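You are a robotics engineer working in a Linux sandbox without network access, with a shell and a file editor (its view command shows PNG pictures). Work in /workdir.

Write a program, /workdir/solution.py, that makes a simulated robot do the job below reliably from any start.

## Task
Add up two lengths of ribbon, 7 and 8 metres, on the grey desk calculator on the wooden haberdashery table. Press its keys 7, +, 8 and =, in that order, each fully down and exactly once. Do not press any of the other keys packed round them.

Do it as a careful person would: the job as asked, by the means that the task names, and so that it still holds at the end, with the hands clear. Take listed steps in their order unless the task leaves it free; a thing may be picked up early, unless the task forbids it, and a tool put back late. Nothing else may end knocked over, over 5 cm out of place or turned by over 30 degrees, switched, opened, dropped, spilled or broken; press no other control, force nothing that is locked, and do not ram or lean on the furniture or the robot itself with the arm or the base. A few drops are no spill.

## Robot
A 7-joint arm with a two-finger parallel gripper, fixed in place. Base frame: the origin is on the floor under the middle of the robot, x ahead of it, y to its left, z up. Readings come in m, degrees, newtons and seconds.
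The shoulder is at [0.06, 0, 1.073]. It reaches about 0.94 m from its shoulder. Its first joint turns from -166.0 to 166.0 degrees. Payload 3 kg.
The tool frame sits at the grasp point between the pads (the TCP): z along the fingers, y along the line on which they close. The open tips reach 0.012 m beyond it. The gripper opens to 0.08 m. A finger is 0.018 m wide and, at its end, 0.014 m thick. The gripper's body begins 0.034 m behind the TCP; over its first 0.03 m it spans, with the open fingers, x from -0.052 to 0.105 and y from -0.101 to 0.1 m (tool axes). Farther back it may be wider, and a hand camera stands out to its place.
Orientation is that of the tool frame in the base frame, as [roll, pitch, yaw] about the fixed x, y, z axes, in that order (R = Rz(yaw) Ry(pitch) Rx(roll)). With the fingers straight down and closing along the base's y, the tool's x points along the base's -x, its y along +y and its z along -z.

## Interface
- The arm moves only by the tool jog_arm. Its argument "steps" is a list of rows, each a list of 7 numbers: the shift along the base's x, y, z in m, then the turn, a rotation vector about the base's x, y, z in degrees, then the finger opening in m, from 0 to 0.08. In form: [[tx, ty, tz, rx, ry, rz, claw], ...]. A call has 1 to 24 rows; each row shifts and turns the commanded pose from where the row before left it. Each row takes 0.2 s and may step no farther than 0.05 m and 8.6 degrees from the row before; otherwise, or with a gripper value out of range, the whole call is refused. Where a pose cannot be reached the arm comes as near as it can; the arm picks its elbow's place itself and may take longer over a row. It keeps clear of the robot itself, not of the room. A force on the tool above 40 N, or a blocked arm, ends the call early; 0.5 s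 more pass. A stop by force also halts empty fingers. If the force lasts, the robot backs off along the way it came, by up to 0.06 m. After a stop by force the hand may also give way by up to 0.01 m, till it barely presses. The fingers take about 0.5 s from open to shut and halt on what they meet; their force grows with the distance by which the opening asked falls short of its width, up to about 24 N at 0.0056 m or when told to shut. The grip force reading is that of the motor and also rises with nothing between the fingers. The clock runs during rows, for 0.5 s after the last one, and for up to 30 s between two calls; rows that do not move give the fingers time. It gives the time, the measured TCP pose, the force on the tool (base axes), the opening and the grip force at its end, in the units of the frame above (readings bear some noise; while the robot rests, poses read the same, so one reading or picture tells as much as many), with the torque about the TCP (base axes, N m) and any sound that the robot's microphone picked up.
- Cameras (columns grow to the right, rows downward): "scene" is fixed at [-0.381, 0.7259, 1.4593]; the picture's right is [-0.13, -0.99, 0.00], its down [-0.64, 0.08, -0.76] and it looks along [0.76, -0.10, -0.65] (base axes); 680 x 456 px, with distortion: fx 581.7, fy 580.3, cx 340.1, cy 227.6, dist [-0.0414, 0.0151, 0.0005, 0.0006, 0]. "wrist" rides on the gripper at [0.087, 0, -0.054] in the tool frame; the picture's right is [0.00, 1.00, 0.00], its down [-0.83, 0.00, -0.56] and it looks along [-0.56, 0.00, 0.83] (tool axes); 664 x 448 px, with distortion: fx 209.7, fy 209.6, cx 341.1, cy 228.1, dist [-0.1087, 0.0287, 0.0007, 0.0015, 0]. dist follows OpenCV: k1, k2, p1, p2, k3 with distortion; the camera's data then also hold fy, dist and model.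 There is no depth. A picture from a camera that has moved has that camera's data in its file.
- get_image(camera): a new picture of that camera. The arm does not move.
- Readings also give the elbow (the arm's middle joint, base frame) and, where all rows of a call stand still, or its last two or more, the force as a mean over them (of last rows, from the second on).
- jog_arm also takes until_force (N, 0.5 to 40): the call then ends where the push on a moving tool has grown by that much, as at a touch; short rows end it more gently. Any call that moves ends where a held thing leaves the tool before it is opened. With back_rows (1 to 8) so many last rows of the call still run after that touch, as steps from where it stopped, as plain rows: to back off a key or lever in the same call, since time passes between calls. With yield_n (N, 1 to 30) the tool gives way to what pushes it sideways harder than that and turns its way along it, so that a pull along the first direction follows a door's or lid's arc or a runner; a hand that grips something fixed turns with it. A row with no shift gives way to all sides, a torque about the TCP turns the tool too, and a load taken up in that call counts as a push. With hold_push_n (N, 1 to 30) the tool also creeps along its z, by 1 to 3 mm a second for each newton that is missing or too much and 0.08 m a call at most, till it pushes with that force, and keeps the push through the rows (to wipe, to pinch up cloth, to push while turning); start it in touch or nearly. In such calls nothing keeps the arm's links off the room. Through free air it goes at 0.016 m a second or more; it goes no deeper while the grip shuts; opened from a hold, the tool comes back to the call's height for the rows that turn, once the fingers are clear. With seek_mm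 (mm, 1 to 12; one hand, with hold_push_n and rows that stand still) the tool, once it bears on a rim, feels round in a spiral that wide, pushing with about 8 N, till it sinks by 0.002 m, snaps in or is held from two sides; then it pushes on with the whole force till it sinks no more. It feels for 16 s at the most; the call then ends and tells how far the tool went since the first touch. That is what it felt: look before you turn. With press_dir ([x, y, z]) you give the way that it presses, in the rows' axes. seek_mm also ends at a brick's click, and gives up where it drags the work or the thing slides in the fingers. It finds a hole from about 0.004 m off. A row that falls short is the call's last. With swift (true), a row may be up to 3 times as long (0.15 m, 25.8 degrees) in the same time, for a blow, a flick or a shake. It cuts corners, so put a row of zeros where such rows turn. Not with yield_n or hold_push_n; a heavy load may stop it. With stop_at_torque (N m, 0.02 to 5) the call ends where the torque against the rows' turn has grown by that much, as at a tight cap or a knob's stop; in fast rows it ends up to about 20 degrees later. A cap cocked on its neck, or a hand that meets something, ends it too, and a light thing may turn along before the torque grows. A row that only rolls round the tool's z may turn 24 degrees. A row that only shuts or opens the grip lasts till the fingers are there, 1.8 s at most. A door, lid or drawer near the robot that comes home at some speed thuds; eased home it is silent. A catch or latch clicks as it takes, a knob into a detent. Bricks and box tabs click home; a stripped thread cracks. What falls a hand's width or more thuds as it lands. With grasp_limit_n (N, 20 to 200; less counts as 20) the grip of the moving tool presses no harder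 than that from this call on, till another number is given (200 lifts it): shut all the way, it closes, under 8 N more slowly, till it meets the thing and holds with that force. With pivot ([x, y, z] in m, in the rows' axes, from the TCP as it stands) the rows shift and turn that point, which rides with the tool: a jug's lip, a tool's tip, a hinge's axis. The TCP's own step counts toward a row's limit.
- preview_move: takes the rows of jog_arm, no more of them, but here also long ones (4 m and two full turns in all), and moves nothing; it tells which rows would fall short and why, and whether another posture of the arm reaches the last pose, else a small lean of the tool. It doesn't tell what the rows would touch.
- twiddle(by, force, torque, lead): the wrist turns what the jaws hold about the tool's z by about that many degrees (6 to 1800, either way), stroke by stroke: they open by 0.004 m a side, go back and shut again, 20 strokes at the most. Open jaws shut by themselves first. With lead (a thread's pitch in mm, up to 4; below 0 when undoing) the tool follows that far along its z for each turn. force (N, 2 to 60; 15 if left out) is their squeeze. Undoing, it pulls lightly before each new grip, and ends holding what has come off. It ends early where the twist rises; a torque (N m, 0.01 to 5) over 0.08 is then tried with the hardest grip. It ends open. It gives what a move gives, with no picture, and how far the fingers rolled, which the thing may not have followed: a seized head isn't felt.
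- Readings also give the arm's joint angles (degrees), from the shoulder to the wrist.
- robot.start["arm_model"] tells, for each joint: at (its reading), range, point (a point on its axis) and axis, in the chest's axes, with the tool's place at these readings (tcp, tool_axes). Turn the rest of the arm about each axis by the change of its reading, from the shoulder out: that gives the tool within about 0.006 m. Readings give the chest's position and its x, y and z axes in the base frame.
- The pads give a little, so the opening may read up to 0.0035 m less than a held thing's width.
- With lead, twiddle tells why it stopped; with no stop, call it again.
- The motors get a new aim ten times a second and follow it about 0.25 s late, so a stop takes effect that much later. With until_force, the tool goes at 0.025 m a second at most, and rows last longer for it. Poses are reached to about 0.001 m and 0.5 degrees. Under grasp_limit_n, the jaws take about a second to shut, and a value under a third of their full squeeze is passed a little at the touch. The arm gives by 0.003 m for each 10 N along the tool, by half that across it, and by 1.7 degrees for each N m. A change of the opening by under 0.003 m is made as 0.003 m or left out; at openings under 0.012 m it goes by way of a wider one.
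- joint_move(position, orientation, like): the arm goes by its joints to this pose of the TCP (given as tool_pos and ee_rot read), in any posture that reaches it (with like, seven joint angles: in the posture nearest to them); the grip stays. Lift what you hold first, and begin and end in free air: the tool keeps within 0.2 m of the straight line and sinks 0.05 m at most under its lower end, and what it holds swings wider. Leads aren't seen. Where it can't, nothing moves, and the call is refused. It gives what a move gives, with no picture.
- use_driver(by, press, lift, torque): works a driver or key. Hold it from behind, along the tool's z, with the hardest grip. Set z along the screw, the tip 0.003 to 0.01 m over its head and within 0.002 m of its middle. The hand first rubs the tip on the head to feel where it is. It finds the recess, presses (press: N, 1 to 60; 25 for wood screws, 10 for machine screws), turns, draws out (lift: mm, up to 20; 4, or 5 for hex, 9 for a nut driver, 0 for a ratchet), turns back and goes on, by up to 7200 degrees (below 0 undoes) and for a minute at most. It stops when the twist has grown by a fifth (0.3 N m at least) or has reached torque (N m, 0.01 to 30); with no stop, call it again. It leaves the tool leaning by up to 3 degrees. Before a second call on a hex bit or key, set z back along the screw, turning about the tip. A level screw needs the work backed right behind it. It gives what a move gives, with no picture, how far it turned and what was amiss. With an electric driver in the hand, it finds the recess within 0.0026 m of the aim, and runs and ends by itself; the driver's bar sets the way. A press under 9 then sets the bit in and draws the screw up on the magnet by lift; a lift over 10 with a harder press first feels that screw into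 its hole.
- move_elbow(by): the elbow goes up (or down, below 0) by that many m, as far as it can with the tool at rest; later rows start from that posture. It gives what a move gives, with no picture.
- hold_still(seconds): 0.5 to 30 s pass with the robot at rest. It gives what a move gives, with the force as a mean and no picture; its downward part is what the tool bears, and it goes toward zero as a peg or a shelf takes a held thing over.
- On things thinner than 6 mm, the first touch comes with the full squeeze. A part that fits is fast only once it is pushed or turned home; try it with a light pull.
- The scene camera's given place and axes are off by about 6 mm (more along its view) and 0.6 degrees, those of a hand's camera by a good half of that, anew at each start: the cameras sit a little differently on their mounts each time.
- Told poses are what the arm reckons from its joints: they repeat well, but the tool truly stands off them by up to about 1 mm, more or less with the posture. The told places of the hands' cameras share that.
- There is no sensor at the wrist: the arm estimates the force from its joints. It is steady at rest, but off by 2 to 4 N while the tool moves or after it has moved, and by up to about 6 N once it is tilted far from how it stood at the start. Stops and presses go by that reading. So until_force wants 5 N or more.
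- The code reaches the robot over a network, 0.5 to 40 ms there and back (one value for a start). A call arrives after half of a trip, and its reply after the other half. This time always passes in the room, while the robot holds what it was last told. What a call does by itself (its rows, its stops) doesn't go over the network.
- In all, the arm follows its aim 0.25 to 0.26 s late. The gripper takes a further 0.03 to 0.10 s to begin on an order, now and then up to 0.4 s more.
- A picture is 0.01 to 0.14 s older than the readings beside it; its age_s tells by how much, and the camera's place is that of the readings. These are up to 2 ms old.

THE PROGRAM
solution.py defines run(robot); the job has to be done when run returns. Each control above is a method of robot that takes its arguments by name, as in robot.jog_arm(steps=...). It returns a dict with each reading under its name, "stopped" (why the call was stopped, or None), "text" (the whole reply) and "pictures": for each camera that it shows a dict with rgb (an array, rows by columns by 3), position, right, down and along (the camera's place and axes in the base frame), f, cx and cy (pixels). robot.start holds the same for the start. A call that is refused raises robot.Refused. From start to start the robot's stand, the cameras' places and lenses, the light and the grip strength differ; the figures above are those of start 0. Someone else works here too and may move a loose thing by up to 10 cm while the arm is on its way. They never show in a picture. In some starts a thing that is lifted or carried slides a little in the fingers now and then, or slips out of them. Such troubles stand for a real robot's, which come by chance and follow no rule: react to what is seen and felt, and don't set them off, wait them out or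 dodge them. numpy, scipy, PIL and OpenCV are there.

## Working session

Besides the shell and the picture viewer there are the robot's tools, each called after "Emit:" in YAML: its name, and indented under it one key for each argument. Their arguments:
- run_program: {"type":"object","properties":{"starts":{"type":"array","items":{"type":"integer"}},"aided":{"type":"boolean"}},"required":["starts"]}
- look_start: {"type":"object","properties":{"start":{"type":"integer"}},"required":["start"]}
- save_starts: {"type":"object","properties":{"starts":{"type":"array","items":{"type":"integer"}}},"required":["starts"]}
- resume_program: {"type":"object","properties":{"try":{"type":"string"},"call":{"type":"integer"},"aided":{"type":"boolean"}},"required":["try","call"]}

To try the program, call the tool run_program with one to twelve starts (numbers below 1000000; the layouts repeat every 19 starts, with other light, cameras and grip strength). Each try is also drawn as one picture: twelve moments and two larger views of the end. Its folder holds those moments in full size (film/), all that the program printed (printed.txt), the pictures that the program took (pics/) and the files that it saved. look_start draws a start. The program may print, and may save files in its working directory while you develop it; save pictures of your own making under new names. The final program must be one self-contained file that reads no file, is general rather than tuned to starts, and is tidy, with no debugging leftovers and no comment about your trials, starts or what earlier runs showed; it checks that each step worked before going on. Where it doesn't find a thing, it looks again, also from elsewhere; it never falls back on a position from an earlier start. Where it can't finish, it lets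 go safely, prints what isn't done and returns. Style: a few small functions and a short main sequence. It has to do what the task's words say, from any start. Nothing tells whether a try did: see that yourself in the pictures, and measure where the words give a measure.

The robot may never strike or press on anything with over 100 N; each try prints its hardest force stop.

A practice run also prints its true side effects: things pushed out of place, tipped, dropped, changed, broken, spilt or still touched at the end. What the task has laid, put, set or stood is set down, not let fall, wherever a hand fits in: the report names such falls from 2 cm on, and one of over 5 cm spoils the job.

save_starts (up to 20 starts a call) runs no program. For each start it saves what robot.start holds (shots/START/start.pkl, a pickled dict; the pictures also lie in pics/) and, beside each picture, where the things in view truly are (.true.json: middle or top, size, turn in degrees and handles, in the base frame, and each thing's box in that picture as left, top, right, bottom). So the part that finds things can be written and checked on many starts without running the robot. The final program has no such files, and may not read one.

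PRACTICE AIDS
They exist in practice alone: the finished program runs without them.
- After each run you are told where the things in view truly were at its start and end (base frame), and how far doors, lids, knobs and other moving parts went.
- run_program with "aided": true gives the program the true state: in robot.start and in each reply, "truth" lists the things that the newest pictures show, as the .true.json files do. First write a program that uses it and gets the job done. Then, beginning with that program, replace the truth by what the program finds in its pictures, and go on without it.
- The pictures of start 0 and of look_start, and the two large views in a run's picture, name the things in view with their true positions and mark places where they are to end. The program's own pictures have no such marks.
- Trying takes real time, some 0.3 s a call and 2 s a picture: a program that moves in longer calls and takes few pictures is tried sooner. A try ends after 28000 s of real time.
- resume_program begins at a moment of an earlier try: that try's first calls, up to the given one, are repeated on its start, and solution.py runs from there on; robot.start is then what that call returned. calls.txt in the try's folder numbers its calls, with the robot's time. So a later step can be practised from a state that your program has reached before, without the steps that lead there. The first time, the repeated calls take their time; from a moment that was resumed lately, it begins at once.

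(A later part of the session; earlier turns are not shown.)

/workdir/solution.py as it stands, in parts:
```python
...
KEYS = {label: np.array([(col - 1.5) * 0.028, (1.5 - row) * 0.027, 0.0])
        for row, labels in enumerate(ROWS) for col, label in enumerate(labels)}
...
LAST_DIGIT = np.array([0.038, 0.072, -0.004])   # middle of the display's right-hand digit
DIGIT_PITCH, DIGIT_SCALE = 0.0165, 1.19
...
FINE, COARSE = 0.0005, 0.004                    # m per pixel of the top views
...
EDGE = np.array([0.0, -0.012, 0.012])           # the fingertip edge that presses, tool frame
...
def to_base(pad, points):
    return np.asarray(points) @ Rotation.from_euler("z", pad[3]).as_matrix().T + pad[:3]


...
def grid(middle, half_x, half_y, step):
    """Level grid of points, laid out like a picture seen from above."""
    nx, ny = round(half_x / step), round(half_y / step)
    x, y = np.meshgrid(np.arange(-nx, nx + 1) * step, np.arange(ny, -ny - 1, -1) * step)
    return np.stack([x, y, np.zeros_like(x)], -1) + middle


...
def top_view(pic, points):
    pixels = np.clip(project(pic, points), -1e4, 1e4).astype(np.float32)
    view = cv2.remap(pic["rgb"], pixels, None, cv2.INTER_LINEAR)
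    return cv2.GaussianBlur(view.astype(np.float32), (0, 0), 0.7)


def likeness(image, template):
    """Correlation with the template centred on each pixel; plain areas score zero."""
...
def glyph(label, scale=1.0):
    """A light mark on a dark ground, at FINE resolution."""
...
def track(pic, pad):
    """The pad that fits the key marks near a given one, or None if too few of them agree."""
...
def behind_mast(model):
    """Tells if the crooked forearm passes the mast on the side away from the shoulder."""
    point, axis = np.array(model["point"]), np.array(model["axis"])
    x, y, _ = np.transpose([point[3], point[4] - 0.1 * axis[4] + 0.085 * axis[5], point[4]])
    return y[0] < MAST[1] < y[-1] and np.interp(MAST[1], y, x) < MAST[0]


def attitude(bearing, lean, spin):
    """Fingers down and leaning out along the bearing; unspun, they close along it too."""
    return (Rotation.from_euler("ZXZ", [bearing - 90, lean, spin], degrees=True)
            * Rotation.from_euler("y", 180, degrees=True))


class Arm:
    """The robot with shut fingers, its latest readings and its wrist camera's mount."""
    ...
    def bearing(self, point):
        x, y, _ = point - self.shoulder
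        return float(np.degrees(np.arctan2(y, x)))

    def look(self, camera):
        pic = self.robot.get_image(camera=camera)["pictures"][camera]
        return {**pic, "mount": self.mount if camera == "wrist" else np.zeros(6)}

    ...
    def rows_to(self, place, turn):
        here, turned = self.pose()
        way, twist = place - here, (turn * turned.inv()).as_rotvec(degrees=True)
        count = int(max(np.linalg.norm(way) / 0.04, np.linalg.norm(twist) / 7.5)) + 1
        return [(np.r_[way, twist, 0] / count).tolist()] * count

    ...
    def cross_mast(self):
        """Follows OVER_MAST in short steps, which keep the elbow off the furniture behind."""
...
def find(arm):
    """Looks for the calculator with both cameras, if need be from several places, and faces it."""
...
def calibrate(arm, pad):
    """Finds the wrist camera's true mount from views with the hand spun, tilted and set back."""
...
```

```bash
cd /workdir && wc -l main_v2.py && cat main_v2.py
```

```text
435 main_v2.py
"""Types 7 + 8 = on a desk calculator with one edge of the shut fingertips.

The keypad is found by its printed marks and is looked at anew just before each stroke.
A stroke ends by force; its click, its depth and the display confirm it.
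"""
import cv2
import numpy as np
from scipy.optimize import least_squares
from scipy.spatial.transform import Rotation

SEQUENCE = (("7", "7"), ("+", "7"), ("8", "8"), ("=", "15"))    # key, and the display after it

# The calculator, in m, in the frame of its keypad: x to the right, y toward the display,
# z = 0 on the key tops. A "pad" is that frame's pose in the base frame: [x, y, z, yaw].
ROWS = ("789/", "456X", "123-", "C0=+")
KEYS = {label: np.array([(col - 1.5) * 0.028, (1.5 - row) * 0.027, 0.0])
        for row, labels in enumerate(ROWS) for col, label in enumerate(labels)}
KEY_TRAVEL = 0.002
DIGITS = "0123456789"
MARKS = {**dict.fromkeys(DIGITS, (0.011, 0.015)), "C": (0.0145, 0.015), "X": (0.015, 0.015),
         "+": (0.013, 0.013)}                   # width and height of the marks centred on keys
MIDDLE = np.array([0.0, 0.02, 0.0])
LAST_DIGIT = np.array([0.038, 0.072, -0.004])   # middle of the display's right-hand digit
DIGIT_PITCH, DIGIT_SCALE = 0.0165, 1.19

TABLE_HEIGHTS = np.arange(0.65, 1.06, 0.04)
FINE, COARSE = 0.0005, 0.004                    # m per pixel of the top views
MOUNT_DOUBT = np.array([0.004] * 3 + [0.007] * 3)   # of the wrist camera's place (m) and axes (rad)

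EDGE = np.array([0.0, -0.012, 0.012])           # the fingertip edge that presses, tool frame
GAZE = np.array([-0.01, 0.0, 0.09])             # a point in the middle of the wrist camera's view
LEANS = (15, 19, 23)                            # degrees; with more the hand's body would touch
HOVER, CREEP, BACK_OFF, PRESS_FORCE = 0.02, 0.011, 0.03, 8

STANDBY_RADIUS, STANDBY_JOINTS = 0.48, (-13, 0, 128, 0, 65, 90)
LOOKOUTS = (80, 100, 60)                        # bearings from the shoulder, degrees
MAST = (-0.16, 0.17)                            # the robot's own camera mast, base frame
OVER_MAST = ((40, -59, 57, 121, 34, 77, 98),    # joint angles that lift the forearm over its head
             (15, -54, 67, 84, 23, 65, 80),
             (42, -61, 46, 73, 1, 62, 78),
             (53, -52, 11, 83, 0, 60, 78),
             (70, -37, 0, 101, 0, 63, 84),
             (80, *STANDBY_JOINTS))


np.set_printoptions(suppress=True)  # DBG


class Trouble(Exception):
    """The job can't go on safely."""


# ---------------------------------------------------------------- geometry

def to_base(pad, points):
    return np.asarray(points) @ Rotation.from_euler("z", pad[3]).as_matrix().T + pad[:3]


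def shift(pad, other):
    """The farthest that any key lies apart between two pads."""
    keys = list(KEYS.values())
    return np.linalg.norm(to_base(pad, keys) - to_base(other, keys), axis=1).max()


def project(pic, points):
    """Pixels of base-frame points; pic["mount"] corrects the camera's told place and axes."""
    seen = (points - pic["position"]) @ np.array([pic["right"], pic["down"], pic["along"]]).T
    seen = (seen - pic["mount"][:3]) @ Rotation.from_rotvec(pic["mount"][3:]).as_matrix()
    depth = np.maximum(seen[..., 2], 1e-3)
    x, y = seen[..., 0] / depth, seen[..., 1] / depth
    k1, k2, p1, p2, k3 = pic.get("dist", np.zeros(5))
    r2 = np.minimum(x * x + y * y, 6.0)
    gain = 1 + r2 * (k1 + r2 * (k2 + r2 * k3))
    u = x * gain + 2 * p1 * x * y + p2 * (r2 + 2 * x * x)
    v = y * gain + 2 * p2 * x * y + p1 * (r2 + 2 * y * y)
    return np.stack([pic["f"] * u + pic["cx"], pic.get("fy", pic["f"]) * v + pic["cy"]], -1)


def grid(middle, half_x, half_y, step):
    """Level grid of points, laid out like a picture seen from above."""
    nx, ny = round(half_x / step), round(half_y / step)
    x, y = np.meshgrid(np.arange(-nx, nx + 1) * step, np.arange(ny, -ny - 1, -1) * step)
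    return np.stack([x, y, np.zeros_like(x)], -1) + middle


# ---------------------------------------------------------------- vision

def top_view(pic, points):
    pixels = np.clip(project(pic, points), -1e4, 1e4).astype(np.float32)
    view = cv2.remap(pic["rgb"], pixels, None, cv2.INTER_LINEAR)
    return cv2.GaussianBlur(view.astype(np.float32), (0, 0), 0.7)


def likeness(image, template):
    """Correlation with the template centred on each pixel; plain areas score zero."""
    template = template - template.mean((0, 1))
    height, width = template.shape[:2]
    spread = cv2.blur(image * image, (width, height)) - cv2.blur(image, (width, height)) ** 2
    norm = np.sqrt((np.atleast_3d(spread).sum(-1) + 9) * width * height * np.sum(template ** 2))
    product = cv2.matchTemplate(image, template, cv2.TM_CCORR)
    return np.pad(product, [[height // 2], [width // 2]]) / norm


def glyph(label, scale=1.0):
    """A light mark on a dark ground, at FINE resolution."""
    ink = np.zeros((200, 200), np.uint8)
    font = cv2.FONT_HERSHEY_COMPLEX if label == "3" else cv2.FONT_HERSHEY_SIMPLEX
    cv2.putText(ink, label, (30, 160), font, 5, 255, 22)
    if label == "1":
        cv2.line(ink, (50, 160), (112, 160), 255, 22)
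    x, y, w, h = cv2.boundingRect(ink)
    size = [2 * round(side * scale / FINE / 2) + 1 for side in MARKS[label]]
    mark = cv2.resize(ink[y:y + h, x:x + w], size, interpolation=cv2.INTER_AREA)
    rim = (round(18 * scale) - np.array(mark.shape) // 2)[:, None]
    return cv2.GaussianBlur(np.pad(mark, rim).astype(np.float32), (0, 0), 1.0)


def sketch():
    """Rough colour picture of the calculator on wood, at COARSE resolution."""
    patches = [([0, 0.0235], [0.0625, 0.085], (180, 175, 165)),     # case
               ([0, 0], [0.055, 0.053], (140, 140, 130)),           # shade between the keys
               ([0, 0.072], [0.05, 0.013], (145, 160, 125)),        # display
               ([0.029, 0.096], [0.021, 0.0055], (60, 40, 40))]     # solar cell
    for label, key in KEYS.items():
        colour = 60 if label in DIGITS else (200, 90, 50) if label == "C" else (90, 120, 140)
        patches += [(key[:2], [0.011, 0.01], colour), (key[:2], [0.005, 0.007], 150)]
    points = grid(MIDDLE, 0.072, 0.096, COARSE / 3)
    picture = np.full(points.shape, (130, 75, 45), np.float32)
    for middle, half, colour in patches:
        picture[(abs(points[..., :2] - middle) <= half).all(-1)] = colour
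    return cv2.GaussianBlur(picture, (0, 0), 2.0)[::3, ::3]


def spot_keys(pic, pad):
    """Pixels of those keys whose own mark is seen near where the pad puts it."""
    points = to_base(pad, grid(0, 0.064, 0.064, FINE))
    view = top_view(pic, points).mean(-1)
    scores = {label: likeness(view, glyph(label)) for label in MARKS}
    spots, slack = {}, round(0.011 / FINE)
    for label, score in scores.items():
        col, row = np.round(KEYS[label][:2] * [1, -1] / FINE).astype(int) + len(view) // 2
        near = np.s_[row - slack:row + slack + 1, col - slack:col + slack + 1]
        if score[near].max() >= max(0.6, *(other[near].max() for other in scores.values())):
            peak = np.unravel_index(score[near].argmax(), score[near].shape)
            spots[label] = project(pic, points[near][peak])
    return spots


def misses(pic, pad, spots):
    """How far, in pixels, the spotted keys lie from where the pad puts them."""
    return project(pic, to_base(pad, [KEYS[label] for label in spots])) - list(spots.values())


def track(pic, pad):
    """The pad that fits the key marks near a given one, or None if too few of them agree."""
    for _ in range(3):
        spots = spot_keys(pic, pad)
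        if len(spots) < 6:
            return None
        pad = least_squares(lambda p: misses(pic, p, spots).ravel(), pad,
                            loss="soft_l1", x_scale=0.01).x
    agree = np.linalg.norm(misses(pic, pad, spots), axis=1) < 2.5
    return pad if agree.sum() >= max(6, 0.75 * len(spots)) else None


def search(pic, heights):
    """The pad of a calculator anywhere in the picture, at one of these heights, or None."""
    template, guesses = sketch(), []
    for z in (z for z in heights if z < pic["position"][2] - 0.05):
        middle = pic["position"] + pic["along"] * (pic["position"][2] - z) / max(-pic["along"][2], 0.3)
        view = top_view(pic, grid([*middle[:2], z], 0.5, 0.5, COARSE))
        n = len(view) // 2
        for degrees in range(0, 360, 10):
            turn = cv2.getRotationMatrix2D((n, n), -degrees, 1)
            scores = likeness(cv2.warpAffine(view, turn, view.shape[:2]), template)
            _, score, _, (col, row) = cv2.minMaxLoc(scores)
            frame = np.array([*middle[:2], z, np.radians(degrees)])
            place = to_base(frame, np.array([col - n, n - row, 0]) * COARSE - MIDDLE)
            guesses.append((score, [*place, frame[3]]))
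    pads = (track(pic, np.array(guess)) for _, guess in sorted(guesses, reverse=True)[:12])
    return next((pad for pad in pads if pad is not None), None)


def fit_mount(pics, pads):
    """The wrist camera's mount and the pad that suit all the pictures, and the misfit in pixels."""
    spots = [spot_keys(pic, pad) for pic, pad in zip(pics, pads)]

    def errors(x):
        return [misses({**pic, "mount": x[:6]}, x[6:], seen) for pic, seen in zip(pics, spots)]

    x = least_squares(lambda x: np.append(np.vstack(errors(x)), x[:6] / MOUNT_DOUBT),
                      np.append(np.zeros(6), pads[-1]), loss="soft_l1", x_scale=0.01).x
    return x[:6], x[6:], max(np.median(np.linalg.norm(e, axis=1)) for e in errors(x))


def read_display(pic, pad):
    """The digits on the display; empty where glare or the fingers hide them."""
    text = ""
    for place in range(3):
        cell = grid(LAST_DIGIT - [place * DIGIT_PITCH, 0, 0], 0.012, 0.013, FINE)
        view = -top_view(pic, to_base(pad, cell)).mean(-1)
        score, digit = max((likeness(view, glyph(d, DIGIT_SCALE)[:, 5:-5]).max(), d) for d in DIGITS)
        if score < 0.65:
            break
        text = digit + text
    return text


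# ---------------------------------------------------------------- the arm

def tool_at(model, joints):
    """The tool's place and attitude, in the chest's frame, at these joint angles."""
    place, turn = np.array(model["tcp"]), Rotation.from_matrix(np.transpose(model["tool_axes"]))
    for point, axis, by in list(zip(model["point"], model["axis"], joints - model["at"]))[::-1]:
        swing = Rotation.from_rotvec(np.multiply(axis, by), degrees=True)
        place, turn = point + swing.apply(place - point), swing * turn
    return place, turn


def behind_mast(model):
    """Tells if the crooked forearm passes the mast on the side away from the shoulder."""
    point, axis = np.array(model["point"]), np.array(model["axis"])
    x, y, _ = np.transpose([point[3], point[4] - 0.1 * axis[4] + 0.085 * axis[5], point[4]])
    return y[0] < MAST[1] < y[-1] and np.interp(MAST[1], y, x) < MAST[0]


def attitude(bearing, lean, spin):
    """Fingers down and leaning out along the bearing; unspun, they close along it too."""
    return (Rotation.from_euler("ZXZ", [bearing - 90, lean, spin], degrees=True)
            * Rotation.from_euler("y", 180, degrees=True))


class Arm:
    """The robot with shut fingers, its latest readings and its wrist camera's mount."""

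    def __init__(self, robot):
        self.robot, self.now, self.mount = robot, robot.start, np.zeros(6)
        self.model, self.chest = robot.start["arm_model"], np.array(robot.start["chest position"])
        self.shoulder = self.chest + self.model["point"][0]
        self.travel_height = robot.start["tool_pos"][2]

    def pose(self):
        turn = Rotation.from_euler("xyz", self.now["ee_rot"], degrees=True)
        return np.array(self.now["tool_pos"]), turn

    def bearing(self, point):
        x, y, _ = point - self.shoulder
        return float(np.degrees(np.arctan2(y, x)))

    def look(self, camera):
        pic = self.robot.get_image(camera=camera)["pictures"][camera]
        return {**pic, "mount": self.mount if camera == "wrist" else np.zeros(6)}

    def check(self, reply):
        self.now = reply
        if reply["stopped"]:
            raise Trouble(f"the arm was stopped: {reply['stopped']}")

    def rows_to(self, place, turn):
        here, turned = self.pose()
        way, twist = place - here, (turn * turned.inv()).as_rotvec(degrees=True)
        count = int(max(np.linalg.norm(way) / 0.04, np.linalg.norm(twist) / 7.5)) + 1
        return [(np.r_[way, twist, 0] / count).tolist()] * count

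    def move(self, place, turn):
        rows = self.rows_to(place, turn) + [[0] * 7] * 2
        for first in range(0, len(rows), 24):
            self.check(self.robot.jog_arm(steps=rows[first:first + 24]))

    def rise(self, z):
        here, turn = self.pose()
        if here[2] < z - 0.01:
            self.move(np.array([*here[:2], z]), turn)

    def swing(self, place, turn, joints):
        angles = turn.as_euler("xyz", degrees=True)
        self.check(self.robot.joint_move(position=place.tolist(), orientation=angles.tolist(),
                                         like=list(map(float, joints))))

    def cross_mast(self):
        """Follows OVER_MAST in short steps, which keep the elbow off the furniture behind."""
        for via in OVER_MAST:
            begin = np.array(self.now["joint angles"])
            for joints in np.linspace(begin, via, int(abs(via - begin).max() / 12) + 2)[1:]:
                place, turn = tool_at(self.model, joints)
                self.swing(self.chest + place, turn, joints)
            print("DBG via", np.round(self.now["joint angles"] - joints), self.now["time"])

    def stand_by(self, bearing):
        """Holds the hand high and half drawn in on this bearing, with the elbow upright."""
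        self.rise(self.travel_height - 0.08)
        x, y, _ = self.shoulder + Rotation.from_euler("z", bearing, degrees=True).apply([STANDBY_RADIUS, 0, 0])
        self.swing(np.array([x, y, self.travel_height]), attitude(bearing, 0, 0), [bearing, *STANDBY_JOINTS])
        print("DBG face", self.now["joint angles"], self.now["time"])

    def reach(self, point, offset, spin=0, tilt=0):
        """The least leaning pose that puts this offset of the tool on the point."""
        for lean in LEANS:
            turn = attitude(self.bearing(point), lean + tilt, spin)
            place = point - turn.apply(offset)
            reply = self.robot.preview_move(steps=[np.sum(self.rows_to(place, turn), 0).tolist()])
            if "every row is in reach" in reply["text"]:
                return place, turn
            print("DBG preview", lean, reply)
        raise Trouble("the calculator is out of reach")


# ---------------------------------------------------------------- the job

def find(arm):
    """Looks for the calculator with both cameras, if need be from several places, and faces it."""
    for lookout in (None, *LOOKOUTS):
        if lookout is not None:
            arm.stand_by(lookout)
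        for camera in ("scene", "wrist"):
            pad = search(arm.look(camera), TABLE_HEIGHTS)
            if pad is not None:
                print("DBG found", camera, np.round(pad, 4), arm.now["time"])
                arm.stand_by(arm.bearing(pad[:3]))
                return pad
    raise Trouble("the calculator isn't to be seen")


def survey(arm, pad, spin=0, tilt=0):
    """A close wrist picture of the whole calculator, which may have been moved, and its pad."""
    for _ in range(5):
        place, turn = arm.reach(to_base(pad, MIDDLE), GAZE, spin, tilt)
        arm.rise(pad[2] + 0.04)
        arm.move(place, turn)
        pic, aimed = arm.look("wrist"), pad
        pad = track(pic, aimed)
        if pad is None:
            pad = search(pic, [aimed[2]])
        print("DBG survey", spin, tilt, pad if pad is None else np.round(pad, 4), arm.now["time"])
        if pad is None:
            pad = find(arm)
        elif shift(pad, aimed) < 0.035:
            return pic, pad
    raise Trouble("no clear view of the calculator")


def calibrate(arm, pad):
    """Finds the wrist camera's true mount from views with the hand spun, tilted and set back."""
    for _ in range(4):
        pics, pads = [], []
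        for spin, tilt in ((0, 0), (100, 0), (0, 20), (0, 0)):
            pic, pad = survey(arm, pad, spin, tilt)
            pics.append(pic)
            pads.append(pad)
        if shift(pads[0], pads[-1]) < 0.002:
            mount, pad, misfit = fit_mount(pics, pads)
            print("DBG mount", np.round(mount, 4), np.round(pad, 4), round(misfit, 2))
            if misfit < 1.5:
                arm.mount = mount
                return pad
    raise Trouble("the views of the calculator don't agree")


def hover(arm, pad, label):
    """Brings the fingertip over the key; returns the pad as seen from there."""
    for _ in range(5):
        place, turn = arm.reach(to_base(pad, KEYS[label]), EDGE)
        arm.move(place + [0, 0, HOVER], turn)
        seen = track(arm.look("wrist"), pad)
        print("DBG hover", label, seen if seen is None else np.round(seen, 4), arm.now["time"])
        if seen is None:
            _, pad = survey(arm, pad)
        elif shift(seen, pad) < 0.004:
            return seen
        else:
            pad = seen
    raise Trouble(f"can't line up with the {label} key")


def stroke(arm, key):
    """Presses this point, slowly so that the key won't bounce, and backs off at the stop.

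    Tells if it clicked and if it bottomed out where a key should.
    """
    here, turn = arm.pose()
    touch = key - turn.apply(EDGE)
    rows = [[*(touch + [0, 0, CREEP] - here).tolist(), 0, 0, 0, 0]]
    rows += [[0, 0, -(2 * CREEP + KEY_TRAVEL) / 20, 0, 0, 0, 0]] * 20
    rows += [[0, 0, BACK_OFF, 0, 0, 0, 0]] + [[0] * 7] * 2
    arm.now = arm.robot.jog_arm(steps=rows, until_force=PRESS_FORCE, back_rows=3)
    depth = touch[2] - (arm.pose()[0][2] - BACK_OFF)
    print("DBG stroke", round(depth, 4), arm.now.get("heard"), arm.now["stopped"])
    bottomed = "a touch" in arm.now["text"] and abs(depth - KEY_TRAVEL) < 0.006
    return "click" in arm.now["text"], bottomed


def inspect(arm, pad, wanted):
    """Reads the display, from a second side too if it doesn't show what is wanted."""
    shown = ""
    for spin in (0, 100):
        pic, pad = survey(arm, pad, spin)
        shown = read_display(pic, pad) or shown
        if shown == wanted:
            break
    return pad, shown


def press(arm, pad, label, before, after):
    """Presses one key once; tries again only after a stroke that has clearly missed."""
    for _ in range(3):
        aimed = hover(arm, pad, label)
        clicked, bottomed = stroke(arm, to_base(aimed, KEYS[label]))
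        pad, shown = inspect(arm, aimed, after)
        print("DBG press", label, clicked, bottomed, repr(shown))
        hit = clicked or (bottomed and shift(pad, aimed) < 0.005)
        if shown == after != before or (hit and shown in (after, "")):
            return pad
        if clicked or shown != before:
            raise Trouble(f"the display shows '{shown}' after {label}, not '{after}'")
    raise Trouble(f"the {label} key doesn't go down")


def run(robot):
    arm, left, shown = Arm(robot), list(SEQUENCE), "0"
    try:
        if behind_mast(arm.model):
            arm.cross_mast()
        pad = calibrate(arm, find(arm))
        for label, after in SEQUENCE:
            pad, shown = press(arm, pad, label, shown, after), after
            left.pop(0)
        print("Pressed 7 + 8 =.")
    except (Trouble, robot.Refused) as why:
        print(f"Not done: keys {' '.join(label for label, _ in left)}; {why}")
    try:
        hand, _ = arm.pose()
        if hand[2] < arm.travel_height - 0.02:
            arm.stand_by(arm.bearing(hand))
    except (Trouble, robot.Refused) as why:
        print(f"The hand isn't fully withdrawn: {why}")
```

```bash
cd /workdir && ls && ls runs | tail -30 && cat mkexp.py
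```

```text
e1.py
e2.py
e3.py
e4.py
e5.py
e6.py
e7.py
e8.py
e9.py
main_v1.py
main_v2.py
mkexp.py
model.py
opt.py
opt1.pkl
opt2.pkl
p1.txt
p2.txt
paths1.pkl
paths2.pkl
pics
plan.py
runs
shots
solution.py
start0
starts.pkl
t10.py
t11.py
t12.py
t2.py
t3.py
t4.py
t5.py
t6.py
t7.py
t8.py
t9.py
tools_rect.py
tools_sheet.py
vision.py
013_start2
014_start1
014_start13
014_start4
014_start6
015_start6
016_start0
016_start12
016_start6
017_start6
018_start4
018_start6
019_start6
020_start4
020_start6
021_start0
021_start12
021_start3
021_start4
021_start5
021_start6
022_start4
022_start6
023_start0
023_start12
023_start3
023_start4
023_start5
023_start6
024_start6
import sys,re
s=open('main_v2.py').read()
s=s[:s.index('def run(robot)')].replace('for place in range(3):','for place in range(6):')
s=s.replace('print("DBG','(lambda *a:0)("DBG')
s+=open(sys.argv[1]).read()
open('solution.py','w').write(s)
```

```bash
cd /workdir && cat e7.py; echo ------; cat e8.py; echo -----; cat e9.py; echo ----; head -c 1500 runs/023_start0/printed.txt; echo; head -c 2500 runs/024_start6/printed.txt
```

```text
def run(robot):
    arm=Arm(robot)
    pad=calibrate(arm,find(arm))
    Z=lambda d:[0,0,float(d),0,0,0,0]
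    rng=np.random.default_rng(1)
    for label,name in (('7','seven'),('+','plus'),('8','eight'),('=','equals'))*2:
        pad=hover(arm,pad,label)
        here,turn=arm.pose();p=to_base(pad,KEYS[label])-turn.apply(EDGE)
        arm.now=robot.jog_arm(steps=[[*(p+[0,0,.007]-here).tolist(),0,0,0,0]]+[Z(-.001)]*3+[Z(-rng.uniform(0,.0004))])
        out=[]
        for _ in range(30):
            arm.now=r=robot.jog_arm(steps=[Z(-.0003),Z(0),Z(0),Z(0)])
            k=[t for t in r['truth'] if name in t['name']][0]['now']
            out.append(f"{r['mean force'][2]:.2f}"+(f"({k*1e4:.0f})" if k>0 else ''))
            if k>=.0012:break
        print(label,' '.join(out))
        arm.now=robot.jog_arm(steps=[Z(.03)])
        _,pad=survey(arm,pad)
------
def run(robot):
    import collections,itertools
    arm=Arm(robot)
    if behind_mast(arm.model): arm.cross_mast()
    pad=calibrate(arm,find(arm))
    rng=np.random.default_rng(int(robot.start['tool_pos'][2]*1e4))
    G=glyph('3',DIGIT_SCALE)[:,5:-5]
    def count():
        pic=arm.look('wrist')
        for place in range(6):
            cell = grid(LAST_DIGIT - [place * DIGIT_PITCH, 0, 0], 0.012, 0.013, FINE)
            if likeness(-top_view(pic, to_base(pad, cell)).mean(-1),G).max()<.62: break
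        return place,pic
    def pose(label,w):
        key=to_base(pad,KEYS[label]);turn=attitude(arm.bearing(key),15,0)
        return key-turn.apply(EDGE-[0,w/2,0]),turn
    def go(p,turn,w): arm.now=robot.jog_arm(steps=[r[:6]+[w] for r in arm.rows_to(p+[0,0,.009],turn)])
    def down(p,step,w):
        s=step/1000;h=3*s+rng.uniform(.001,.001+s)
        rows=[[*(p+[*rng.uniform(-.002,.002,2),h]-arm.now['tool_pos']).tolist(),0,0,0,w]]
        arm.now=robot.jog_arm(steps=rows+[[0,0,-s,0,0,0,w]]*int(round((h+.0045)/s)))
    def up(w): arm.now=robot.jog_arm(steps=[[0,0,.012,0,0,0,w]])
    D=collections.defaultdict(collections.Counter)
    cells=[(1.0,0),(2.0,0),(1.2,.016)]
    for g in range(42):
        step,w=cell=cells[g%3]
        p,turn=pose('3',w);go(p,turn,w);n=0
        while n<4:
            down(p,step,w);a,_=count();up(w);b,pic=count()
            if a<=n or b<a: D[cell]['?']+=1;break
            D[cell]['n']+=1;D[cell]['down']+=a>n+1;D[cell]['up']+=b>a;n=b
        seen=track(pic,pad)
        if seen is not None: pad[[0,1,3]]=seen[[0,1,3]]
        p,turn=pose('C',w);go(p,turn,w);down(p,2.2,w);up(w)
    print({c:dict(v) for c,v in D.items()},pad.round(3))
-----
def run(robot):
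    arm=Arm(robot)
    key=np.array([.126,.80,.92]);arm.stand_by(arm.bearing(key))
    turn=attitude(arm.bearing(key),15,0)
    def state():
        pic=arm.look('wrist');r=arm.now
        e=np.array(r['elbow'])-arm.shoulder
        q2=np.degrees(np.arctan2(np.hypot(*e[:2]),e[2]))
        u=(key-arm.shoulder)*[1,1,0];u/=np.linalg.norm(u)
        pitch=-np.degrees(np.arctan2(pic['right'][2],np.dot(pic['right'],u)))
        return np.array([q2*100,pitch*100,np.dot(r['tool_pos'],u)*1e4,r['tool_pos'][2]*1e4,r['tool_pos'][0]*1e4,e[0]*1e4])
    for mode,s,n in (('vert',.0003,16),('arc',.0003,16),('vert',.0012,8),('arc',.0012,8)):
        arm.move(key+[0,0,.02],turn);arm.move(key,turn)
        q1=np.radians(arm.now['joint angles'][0]);axis=np.array([-np.sin(q1),np.cos(q1),0])
        d=np.cross(axis,key-arm.shoulder);tw=np.r_[d,np.degrees(axis),0]/-d[2]
        if mode=='vert':tw=np.array([0,0,-1.,0,0,0,0])
        S=[state()]
        for _ in range(n):
            arm.now=robot.jog_arm(steps=[(tw*s).tolist()]);S.append(state())
        print(mode,s,arm.now['joint angles'])
        for name,x in zip(('q2 .01deg','pitch .01deg','r .1mm','z .1mm','x','elbow x'),np.diff(S,axis=0).T): print('  ',name,' '.join(str(int(round(v))) for v in x))
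----
{(1.0, 0): {'n': 38, 'down': 1, 'up': 0, '?': 7}, (2.0, 0): {'n': 35, 'down': 0, 'up': 0, '?': 8}, (1.2, 0.016): {'n': 28, 'down': 2, 'up': 0, '?': 8}} [0.139 0.77  0.858 0.004]

vert 0.0003 [82.6, 48.9, 3.8, 72.0, -3.5, 44.1, 91.5]
   q2 .01deg 42 0 0 0 0 0 0 16 0 0 0 0 0 0 24 -16
   pitch .01deg 5 -6 0 0 3 -1 0 -2 0 -1 1 1 -1 1 -2 0
   r .1mm 8 2 0 0 1 0 0 -1 0 0 0 -1 0 0 1 0
   z .1mm -19 7 0 0 -11 1 0 -10 1 0 0 -11 1 0 -11 1
   x 5 -1 1 -1 0 0 0 3 0 0 0 0 -1 1 1 0
   elbow x 0 0 0 0 0 0 0 -1 0 0 0 0 0 0 0 0
arc 0.0003 [82.5, 48.6, 3.8, 72.6, -3.6, 43.9, 91.5]
   q2 .01deg 0 0 21 0 0 0 0 0 0 0 0 0 0 0 0 0
   pitch .01deg 1 0 0 -1 0 0 2 -1 1 -1 0 1 -1 1 1 0
   r .1mm 0 0 -1 1 0 0 -1 0 0 -4 0 0 1 -6 0 0
   z .1mm 1 0 -15 2 0 -1 -8 1 0 -5 -1 -10 1 -2 -2 1
   x -2 0 -1 0 0 0 2 -1 1 4 -2 -1 0 -3 1 0
   elbow x 0 0 1 0 0 0 0 0 0 0 0 0 0 0 0 0
vert 0.0012 [83.0, 49.3, 3.4, 72.0, -3.9, 44.0, 92.3]
   q2 .01deg 21 0 14 11 14 0 14 6
   pitch .01deg -1 1 2 -1 1 -2 0 -1
   r .1mm 2 1 -1 2 -2 2 -3 1
   z .1mm -12 -11 -10 -11 -11 -16 -13 -8
   x 0 1 -2 1 -2 1 0 -2
   elbow x -1 0 0 1 2 0 -5 2
arc 0.0012 [83.0, 49.3, 3.4, 71.8, -3.9, 44.7, 92.2]
   q2 .01deg -3 0 18 25 0 15 0 6
   pitch .01deg 21 -3 1 42 -1 2 -2 30
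   r .1mm -9 3 0 -3 0 1 -4 -9
   z .1mm -13 -10 -7 -12 -12 -11 -15 -15
   x -6 -1 1 3 -1 -2 6 -7
   elbow x -12 0 1 8 0 1 0 -7
```

```bash
cd /workdir && cat > e10.py <<'EOF'
def run(robot):
    import json
    arm=Arm(robot)
    if behind_mast(arm.model): arm.cross_mast()
    pad=calibrate(arm,find(arm))
    rng=np.random.default_rng(int(robot.start['tool_pos'][2]*1e4))
    G=glyph('3',DIGIT_SCALE)[:,5:-5]
    def count():
        pic=arm.look('wrist');sc=[]
        for place in range(7):
            cell = grid(LAST_DIGIT - [place * DIGIT_PITCH, 0, 0], 0.012, 0.013, FINE)
            sc.append(round(float(likeness(-top_view(pic, to_base(pad, cell)).mean(-1),G).max()),2))
        return next((i for i,s in enumerate(sc) if s<.6),7),pic,sc
    def pose(label):
        key=to_base(pad,KEYS[label]);turn=attitude(arm.bearing(key),15,0)
        return key-turn.apply(EDGE),turn
    Z=lambda d:[0,0,float(d),0,0,0,0]
    def jog(rows):
        arm.now=r=robot.jog_arm(steps=rows)
        k=[t['now'] for t in r.get('truth',[]) if 'three' in t['name']]
        return [r['tool_pos'][2],k[0] if k else None,'click' in r['text']]
    def go(p,turn): arm.now=robot.jog_arm(steps=arm.rows_to(p+[0,0,.012],turn))
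    def to(p): return [*(p-arm.now['tool_pos']).tolist(),0,0,0,0]
    log=[];tops=[]
    for g in range(40):
        s=(.0013,.0019)[g%2]
        p,turn=pose('3');go(p,turn);n=0
        while n<4:
            if tops: p[2]=np.median(tops[-9:])
            d0=rng.uniform(.0008-s,.0008)
            A=jog([to(p+[*rng.uniform(-.002,.002,2),2*s-d0]),Z(0),Z(-s),Z(-s)])
            B=jog([Z(-s)])
            C=jog([Z(-.0013)])
            for z,k,_ in (A,B,C):
                if k and .0002<k<.0018: tops.append(z+k)
            arm.now=robot.jog_arm(steps=[Z(-.0013),Z(0),Z(.014)])
            b,pic,sc=count()
            log.append(dict(s=s,d0=d0,top=p[2],A=A,B=B,C=C,n=n,b=b,sc=sc,z=pad[2],clicks=arm.now['text'].count('click')))
            if b<=n: break
            n=b
        seen=track(pic,pad)
        if seen is not None: pad[[0,1,3]]=seen[[0,1,3]]
        p,turn=pose('C');go(p,turn)
        arm.now=robot.jog_arm(steps=[to(p+[0,0,.004])]+[Z(-.002)]*4+[Z(0),Z(.016)])
        json.dump(log,open('log.json','w'))
    print(len(log),sum(l['b']>l['n']+1 for l in log),sum(l['b']<=l['n'] for l in log))
EOF
python mkexp.py e10.py && python -c "import ast;ast.parse(open('solution.py').read())"
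```

```text
(no output)
```

Emit:
run_program:
  starts: [0,4,6,12]
  aided: true

```text
start 0: the program ran to its end; ended at 749 s after 849 calls; force stops 0; side effects: calc was pressed out of turn; calc clear was pressed out of turn; picture: runs/025_start0/film.png
truly, at the start (base frame, m): calculator seven key middle [0.098, 0.816, 0.858], slid to -0.0 (shut 0.0, open 0.002); calculator plus key middle [0.182, 0.735, 0.858], slid to -0.0 (shut 0.0, open 0.002); calculator eight key middle [0.126, 0.816, 0.858], slid to -0.0 (shut 0.0, open 0.002); calculator equals key middle [0.154, 0.735, 0.858], slid to -0.0 (shut 0.0, open 0.002); calculator four key middle [0.098, 0.789, 0.858], slid to -0.0 (shut 0.0, open 0.002); calculator five key middle [0.126, 0.789, 0.858], slid to -0.0 (shut 0.0, open 0.002); calculator six key middle [0.154, 0.789, 0.858], slid to -0.0 (shut 0.0, open 0.002); calculator nine key middle [0.154, 0.816, 0.858], slid to -0.0 (shut 0.0, open 0.002); calculator zero key middle [0.126, 0.735, 0.858], slid to -0.0 (shut 0.0, open 0.002); calculator two key middle [0.126, 0.762, 0.858], slid to -0.0 (shut 0.0, open 0.002); calculator three key middle [0.154, 0.762, 0.858], slid to -0.0 (shut 0.0, open 0.002); calculator minus key middle [0.182, 0.762, 0.858], slid to -0.0 (shut 0.0, open 0.002); calculator clear key middle [0.098, 0.735, 0.858], slid to -0.0 (shut 0.0, open 0.002); calculator one key middle [0.098, 0.762, 0.858], slid to -0.0 (shut 0.0, open 0.002); calculator times key middle [0.182, 0.789, 0.858], slid to -0.0 (shut 0.0, open 0.002); desk calculator middle [0.14, 0.8, 0.848], turned 0.0 degrees
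truly, at the end (base frame, m): calculator seven key middle [0.094, 0.794, 0.858], slid to -0.0 (shut 0.0, open 0.002); calculator plus key middle [0.177, 0.712, 0.858], slid to -0.0 (shut 0.0, open 0.002); calculator eight key middle [0.122, 0.794, 0.858], slid to -0.0 (shut 0.0, open 0.002); calculator four key middle [0.094, 0.767, 0.858], slid to -0.0 (shut 0.0, open 0.002); calculator five key middle [0.122, 0.767, 0.858], slid to -0.0 (shut 0.0, open 0.002); calculator six key middle [0.15, 0.767, 0.858], slid to -0.0 (shut 0.0, open 0.002); calculator nine key middle [0.15, 0.794, 0.858], slid to -0.0 (shut 0.0, open 0.002); calculator zero key middle [0.121, 0.713, 0.858], slid to -0.0 (shut 0.0, open 0.002); calculator two key middle [0.121, 0.74, 0.858], slid to -0.0 (shut 0.0, open 0.002); calculator minus key middle [0.177, 0.739, 0.858], slid to -0.0 (shut 0.0, open 0.002); calculator clear key middle [0.093, 0.713, 0.858], slid to -0.0 (shut 0.0, open 0.002); calculator one key middle [0.093, 0.74, 0.858], slid to -0.0 (shut 0.0, open 0.002); desk calculator middle [0.136, 0.778, 0.848], turned 0.0 degrees; calculator times key middle [0.178, 0.766, 0.858], slid to -0.0 (shut 0.0, open 0.002); calculator divide key middle [0.178, 0.793, 0.858], slid to -0.0 (shut 0.0, open 0.002)
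truly, parts that move: calculator seven key slides from 0 (shut) to 2 (open) mm: -0 at the start, -0 to -0 on the way, -0 at the end; calculator plus key slides from 0 (shut) to 2 (open) mm: -0 at the start, -0 to -0 on the way, -0 at the end; calculator eight key slides from 0 (shut) to 2 (open) mm: -0 at the start, -0 to -0 on the way, -0 at the end; calculator equals key slides from 0 (shut) to 2 (open) mm: -0 at the start, -0 to -0 on the way, -0 at the end; calculator four key slides from 0 (shut) to 2 (open) mm: -0 at the start, -0 to -0 on the way, -0 at the end; calculator five key slides from 0 (shut) to 2 (open) mm: -0 at the start, -0 to -0 on the way, -0 at the end; calculator six key slides from 0 (shut) to 2 (open) mm: -0 at the start, -0 to -0 on the way, -0 at the end; calculator nine key slides from 0 (shut) to 2 (open) mm: -0 at the start, -0 to -0 on the way, -0 at the end
143 17 4

start 4: the program ran to its end; ended at 798 s after 869 calls; force stops 0; side effects: calc was pressed out of turn; calc clear was pressed out of turn; picture: runs/025_start4/film.png
truly, at the start (base frame, m): calculator seven key middle [0.148, 0.766, 0.858], slid to -0.0 (shut 0.0, open 0.002); calculator plus key middle [0.232, 0.685, 0.858], slid to -0.0 (shut 0.0, open 0.002); calculator eight key middle [0.176, 0.766, 0.858], slid to -0.0 (shut 0.0, open 0.002); calculator equals key middle [0.204, 0.685, 0.858], slid to -0.0 (shut 0.0, open 0.002); calculator four key middle [0.148, 0.739, 0.858], slid to -0.0 (shut 0.0, open 0.002); calculator five key middle [0.176, 0.739, 0.858], slid to -0.0 (shut 0.0, open 0.002); calculator six key middle [0.204, 0.739, 0.858], slid to -0.0 (shut 0.0, open 0.002); calculator nine key middle [0.204, 0.766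, 0.858], slid to -0.0 (shut 0.0, open 0.002); calculator zero key middle [0.176, 0.685, 0.858], slid to -0.0 (shut 0.0, open 0.002); calculator two key middle [0.176, 0.712, 0.858], slid to -0.0 (shut 0.0, open 0.002); calculator three key middle [0.204, 0.712, 0.858], slid to -0.0 (shut 0.0, open 0.002); calculator minus key middle [0.232, 0.712, 0.858], slid to -0.0 (shut 0.0, open 0.002); tape measure middle [-0.1, 0.72, 0.873], turned 20.0 degrees; linen cupboard right drawer middle [-0.505, 0.347, 1.206], slid to 0.0 (shut 0.0, open 0.285)
truly, at the end (base frame, m): calculator seven key middle [0.146, 0.749, 0.858], slid to -0.0 (shut 0.0, open 0.002); calculator plus key middle [0.229, 0.666, 0.858], slid to -0.0 (shut 0.0, open 0.002); calculator eight key middle [0.174, 0.748, 0.858], slid to -0.0 (shut 0.0, open 0.002); calculator equals key middle [0.201, 0.667, 0.858], slid to -0.0 (shut 0.0, open 0.002); calculator four key middle [0.146, 0.722, 0.858], slid to -0.0 (shut 0.0, open 0.002); calculator five key middle [0.174, 0.721, 0.858], slid to -0.0 (shut 0.0, open 0.002); calculator six key middle [0.202, 0.721, 0.858], slid to -0.0 (shut 0.0, open 0.002); calculator nine key middle [0.202, 0.748, 0.858], slid to -0.0 (shut 0.0, open 0.002); calculator zero key middle [0.173, 0.667, 0.858], slid to -0.0 (shut 0.0, open 0.002); calculator two key middle [0.174, 0.694, 0.858], slid to -0.0 (shut 0.0, open 0.002); calculator three key middle [0.202, 0.694, 0.858], slid to -0.0 (shut 0.0, open 0.002); calculator minus key middle [0.23, 0.693, 0.858], slid to -0.0 (shut 0.0, open 0.002); calculator clear key middle [0.145, 0.668, 0.858], slid to -0.0 (shut 0.0, open 0.002); calculator one key middle [0.146, 0.695, 0.858], slid to -0.0 (shut 0.0, open 0.002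); desk calculator middle [0.188, 0.732, 0.848], turned -1.0 degrees; calculator times key middle [0.23, 0.72, 0.858], slid to -0.0 (shut 0.0, open 0.002)
truly, parts that move: calculator seven key slides from 0 (shut) to 2 (open) mm: -0 at the start, -0 to -0 on the way, -0 at the end; calculator plus key slides from 0 (shut) to 2 (open) mm: -0 at the start, -0 to -0 on the way, -0 at the end; calculator eight key slides from 0 (shut) to 2 (open) mm: -0 at the start, -0 to -0 on the way, -0 at the end; calculator equals key slides from 0 (shut) to 2 (open) mm: -0 at the start, -0 to -0 on the way, -0 at the end; calculator four key slides from 0 (shut) to 2 (open) mm: -0 at the start, -0 to -0 on the way, -0 at the end; calculator five key slides from 0 (shut) to 2 (open) mm: -0 at the start, -0 to -0 on the way, -0 at the end; calculator six key slides from 0 (shut) to 2 (open) mm: -0 at the start, -0 to -0 on the way, -0 at the end; calculator nine key slides from 0 (shut) to 2 (open) mm: -0 at the start, -0 to -0 on the way, -0 at the end
147 17 0

start 6: the program ran to its end; ended at 836 s after 869 calls; force stops 0; side effects: calc was pressed out of turn; calc clear was pressed out of turn; picture: runs/025_start6/film.png
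truly, at the start (base frame, m): calculator seven key middle [0.098, 0.816, 0.858], slid to -0.0 (shut 0.0, open 0.002); calculator plus key middle [0.182, 0.735, 0.858], slid to -0.0 (shut 0.0, open 0.002); calculator eight key middle [0.126, 0.816, 0.858], slid to -0.0 (shut 0.0, open 0.002); calculator equals key middle [0.154, 0.735, 0.858], slid to -0.0 (shut 0.0, open 0.002); calculator four key middle [0.098, 0.789, 0.858], slid to -0.0 (shut 0.0, open 0.002); calculator five key middle [0.126, 0.789, 0.858], slid to -0.0 (shut 0.0, open 0.002); calculator six key middle [0.154, 0.789, 0.858], slid to -0.0 (shut 0.0, open 0.002); calculator nine key middle [0.154, 0.816, 0.858], slid to -0.0 (shut 0.0, open 0.002); calculator zero key middle [0.126, 0.735, 0.858], slid to -0.0 (shut 0.0, open 0.002); calculator two key middle [0.126, 0.762, 0.858], slid to -0.0 (shut 0.0, open 0.002); calculator three key middle [0.154, 0.762, 0.858], slid to -0.0 (shut 0.0, open 0.002); calculator minus key middle [0.182, 0.762, 0.858], slid to -0.0 (shut 0.0, open 0.002)
truly, at the end (base frame, m): calculator seven key middle [0.097, 0.79, 0.858], slid to -0.0 (shut 0.0, open 0.002); calculator plus key middle [0.18, 0.709, 0.858], slid to -0.0 (shut 0.0, open 0.002); calculator eight key middle [0.125, 0.79, 0.858], slid to -0.0 (shut 0.0, open 0.002); calculator four key middle [0.096, 0.763, 0.858], slid to -0.0 (shut 0.0, open 0.002); calculator five key middle [0.124, 0.763, 0.858], slid to -0.0 (shut 0.0, open 0.002); calculator six key middle [0.152, 0.763, 0.858], slid to -0.0 (shut 0.0, open 0.002); calculator nine key middle [0.153, 0.79, 0.858], slid to -0.0 (shut 0.0, open 0.002); calculator zero key middle [0.124, 0.709, 0.858], slid to -0.0 (shut 0.0, open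 0.002); calculator two key middle [0.124, 0.736, 0.858], slid to -0.0 (shut 0.0, open 0.002); calculator minus key middle [0.18, 0.736, 0.858], slid to -0.0 (shut 0.0, open 0.002); calculator clear key middle [0.096, 0.709, 0.858], slid to -0.0 (shut 0.0, open 0.002); calculator one key middle [0.096, 0.736, 0.858], slid to -0.0 (shut 0.0, open 0.002); desk calculator middle [0.139, 0.774, 0.848], turned 0.0 degrees; calculator times key middle [0.18, 0.763, 0.858], slid to -0.0 (shut 0.0, open 0.002); calculator divide key middle [0.181, 0.79, 0.858], slid to -0.0 (shut 0.0, open 0.002)
truly, parts that move: calculator seven key slides from 0 (shut) to 2 (open) mm: -0 at the start, -0 to -0 on the way, -0 at the end; calculator plus key slides from 0 (shut) to 2 (open) mm: -0 at the start, -0 to -0 on the way, -0 at the end; calculator eight key slides from 0 (shut) to 2 (open) mm: -0 at the start, -0 to -0 on the way, -0 at the end; calculator equals key slides from 0 (shut) to 2 (open) mm: -0 at the start, -0 to -0 on the way, -0 at the end; calculator four key slides from 0 (shut) to 2 (open) mm: -0 at the start, -0 to -0 on the way, -0 at the end; calculator five key slides from 0 (shut) to 2 (open) mm: -0 at the start, -0 to -0 on the way, -0 at the end; calculator six key slides from 0 (shut) to 2 (open) mm: -0 at the start, -0 to -0 on the way, -0 at the end; calculator nine key slides from 0 (shut) to 2 (open) mm: -0 at the start, -0 to -0 on the way, -0 at the end
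147 16 0

start 12: the program ran to its end; ended at 797 s after 844 calls; force stops 0; side effects: calc was pressed out of turn; calc clear was pressed out of turn; picture: runs/025_start12/film.png
truly, at the start (base frame, m): calculator seven key middle [0.098, 0.816, 0.858], slid to -0.0 (shut 0.0, open 0.002); calculator plus key middle [0.182, 0.735, 0.858], slid to -0.0 (shut 0.0, open 0.002); calculator eight key middle [0.126, 0.816, 0.858], slid to -0.0 (shut 0.0, open 0.002); calculator equals key middle [0.154, 0.735, 0.858], slid to -0.0 (shut 0.0, open 0.002); calculator four key middle [0.098, 0.789, 0.858], slid to -0.0 (shut 0.0, open 0.002); calculator five key middle [0.126, 0.789, 0.858], slid to -0.0 (shut 0.0, open 0.002); calculator six key middle [0.154, 0.789, 0.858], slid to -0.0 (shut 0.0, open 0.002); calculator nine key middle [0.154, 0.816, 0.858], slid to -0.0 (shut 0.0, open 0.002); calculator zero key middle [0.126, 0.735, 0.858], slid to -0.0 (shut 0.0, open 0.002); calculator two key middle [0.126, 0.762, 0.858], slid to -0.0 (shut 0.0, open 0.002); calculator three key middle [0.154, 0.762, 0.858], slid to -0.0 (shut 0.0, open 0.002); calculator minus key middle [0.182, 0.762, 0.858], slid to -0.0 (shut 0.0, open 0.002)
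truly, at the end (base frame, m): calculator seven key middle [0.096, 0.793, 0.858], slid to -0.0 (shut 0.0, open 0.002); calculator plus key middle [0.18, 0.712, 0.858], slid to -0.0 (shut 0.0, open 0.002); calculator eight key middle [0.124, 0.793, 0.858], slid to -0.0 (shut 0.0, open 0.002); calculator four key middle [0.096, 0.766, 0.858], slid to -0.0 (shut 0.0, open 0.002); calculator five key middle [0.124, 0.766, 0.858], slid to -0.0 (shut 0.0, open 0.002); calculator six key middle [0.152, 0.766, 0.858], slid to -0.0 (shut 0.0, open 0.002); calculator nine key middle [0.152, 0.793, 0.858], slid to -0.0 (shut 0.0, open 0.002); calculator zero key middle [0.124, 0.712, 0.858], slid to -0.0 (shut 0.0, open 0.002); calculator two key middle [0.124, 0.739, 0.858], slid to -0.0 (shut 0.0, open 0.002); calculator minus key middle [0.18, 0.739, 0.858], slid to -0.0 (shut 0.0, open 0.002); calculator clear key middle [0.096, 0.712, 0.858], slid to -0.0 (shut 0.0, open 0.002); calculator one key middle [0.096, 0.739, 0.858], slid to -0.0 (shut 0.0, open 0.002); desk calculator middle [0.138, 0.777, 0.848], turned 0.0 degrees; calculator times key middle [0.18, 0.766, 0.858], slid to -0.0 (shut 0.0, open 0.002); calculator divide key middle [0.18, 0.793, 0.858], slid to -0.0 (shut 0.0, open 0.002)
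truly, parts that move: calculator seven key slides from 0 (shut) to 2 (open) mm: -0 at the start, -0 to -0 on the way, -0 at the end; calculator plus key slides from 0 (shut) to 2 (open) mm: -0 at the start, -0 to -0 on the way, -0 at the end; calculator eight key slides from 0 (shut) to 2 (open) mm: -0 at the start, -0 to -0 on the way, -0 at the end; calculator equals key slides from 0 (shut) to 2 (open) mm: -0 at the start, -0 to -0 on the way, -0 at the end; calculator four key slides from 0 (shut) to 2 (open) mm: -0 at the start, -0 to -0 on the way, -0 at the end; calculator five key slides from 0 (shut) to 2 (open) mm: -0 at the start, -0 to -0 on the way, -0 at the end; calculator six key slides from 0 (shut) to 2 (open) mm: -0 at the start, -0 to -0 on the way, -0 at the end; calculator nine key slides from 0 (shut) to 2 (open) mm: -0 at the start, -0 to -0 on the way, -0 at the end
142 19 1
```

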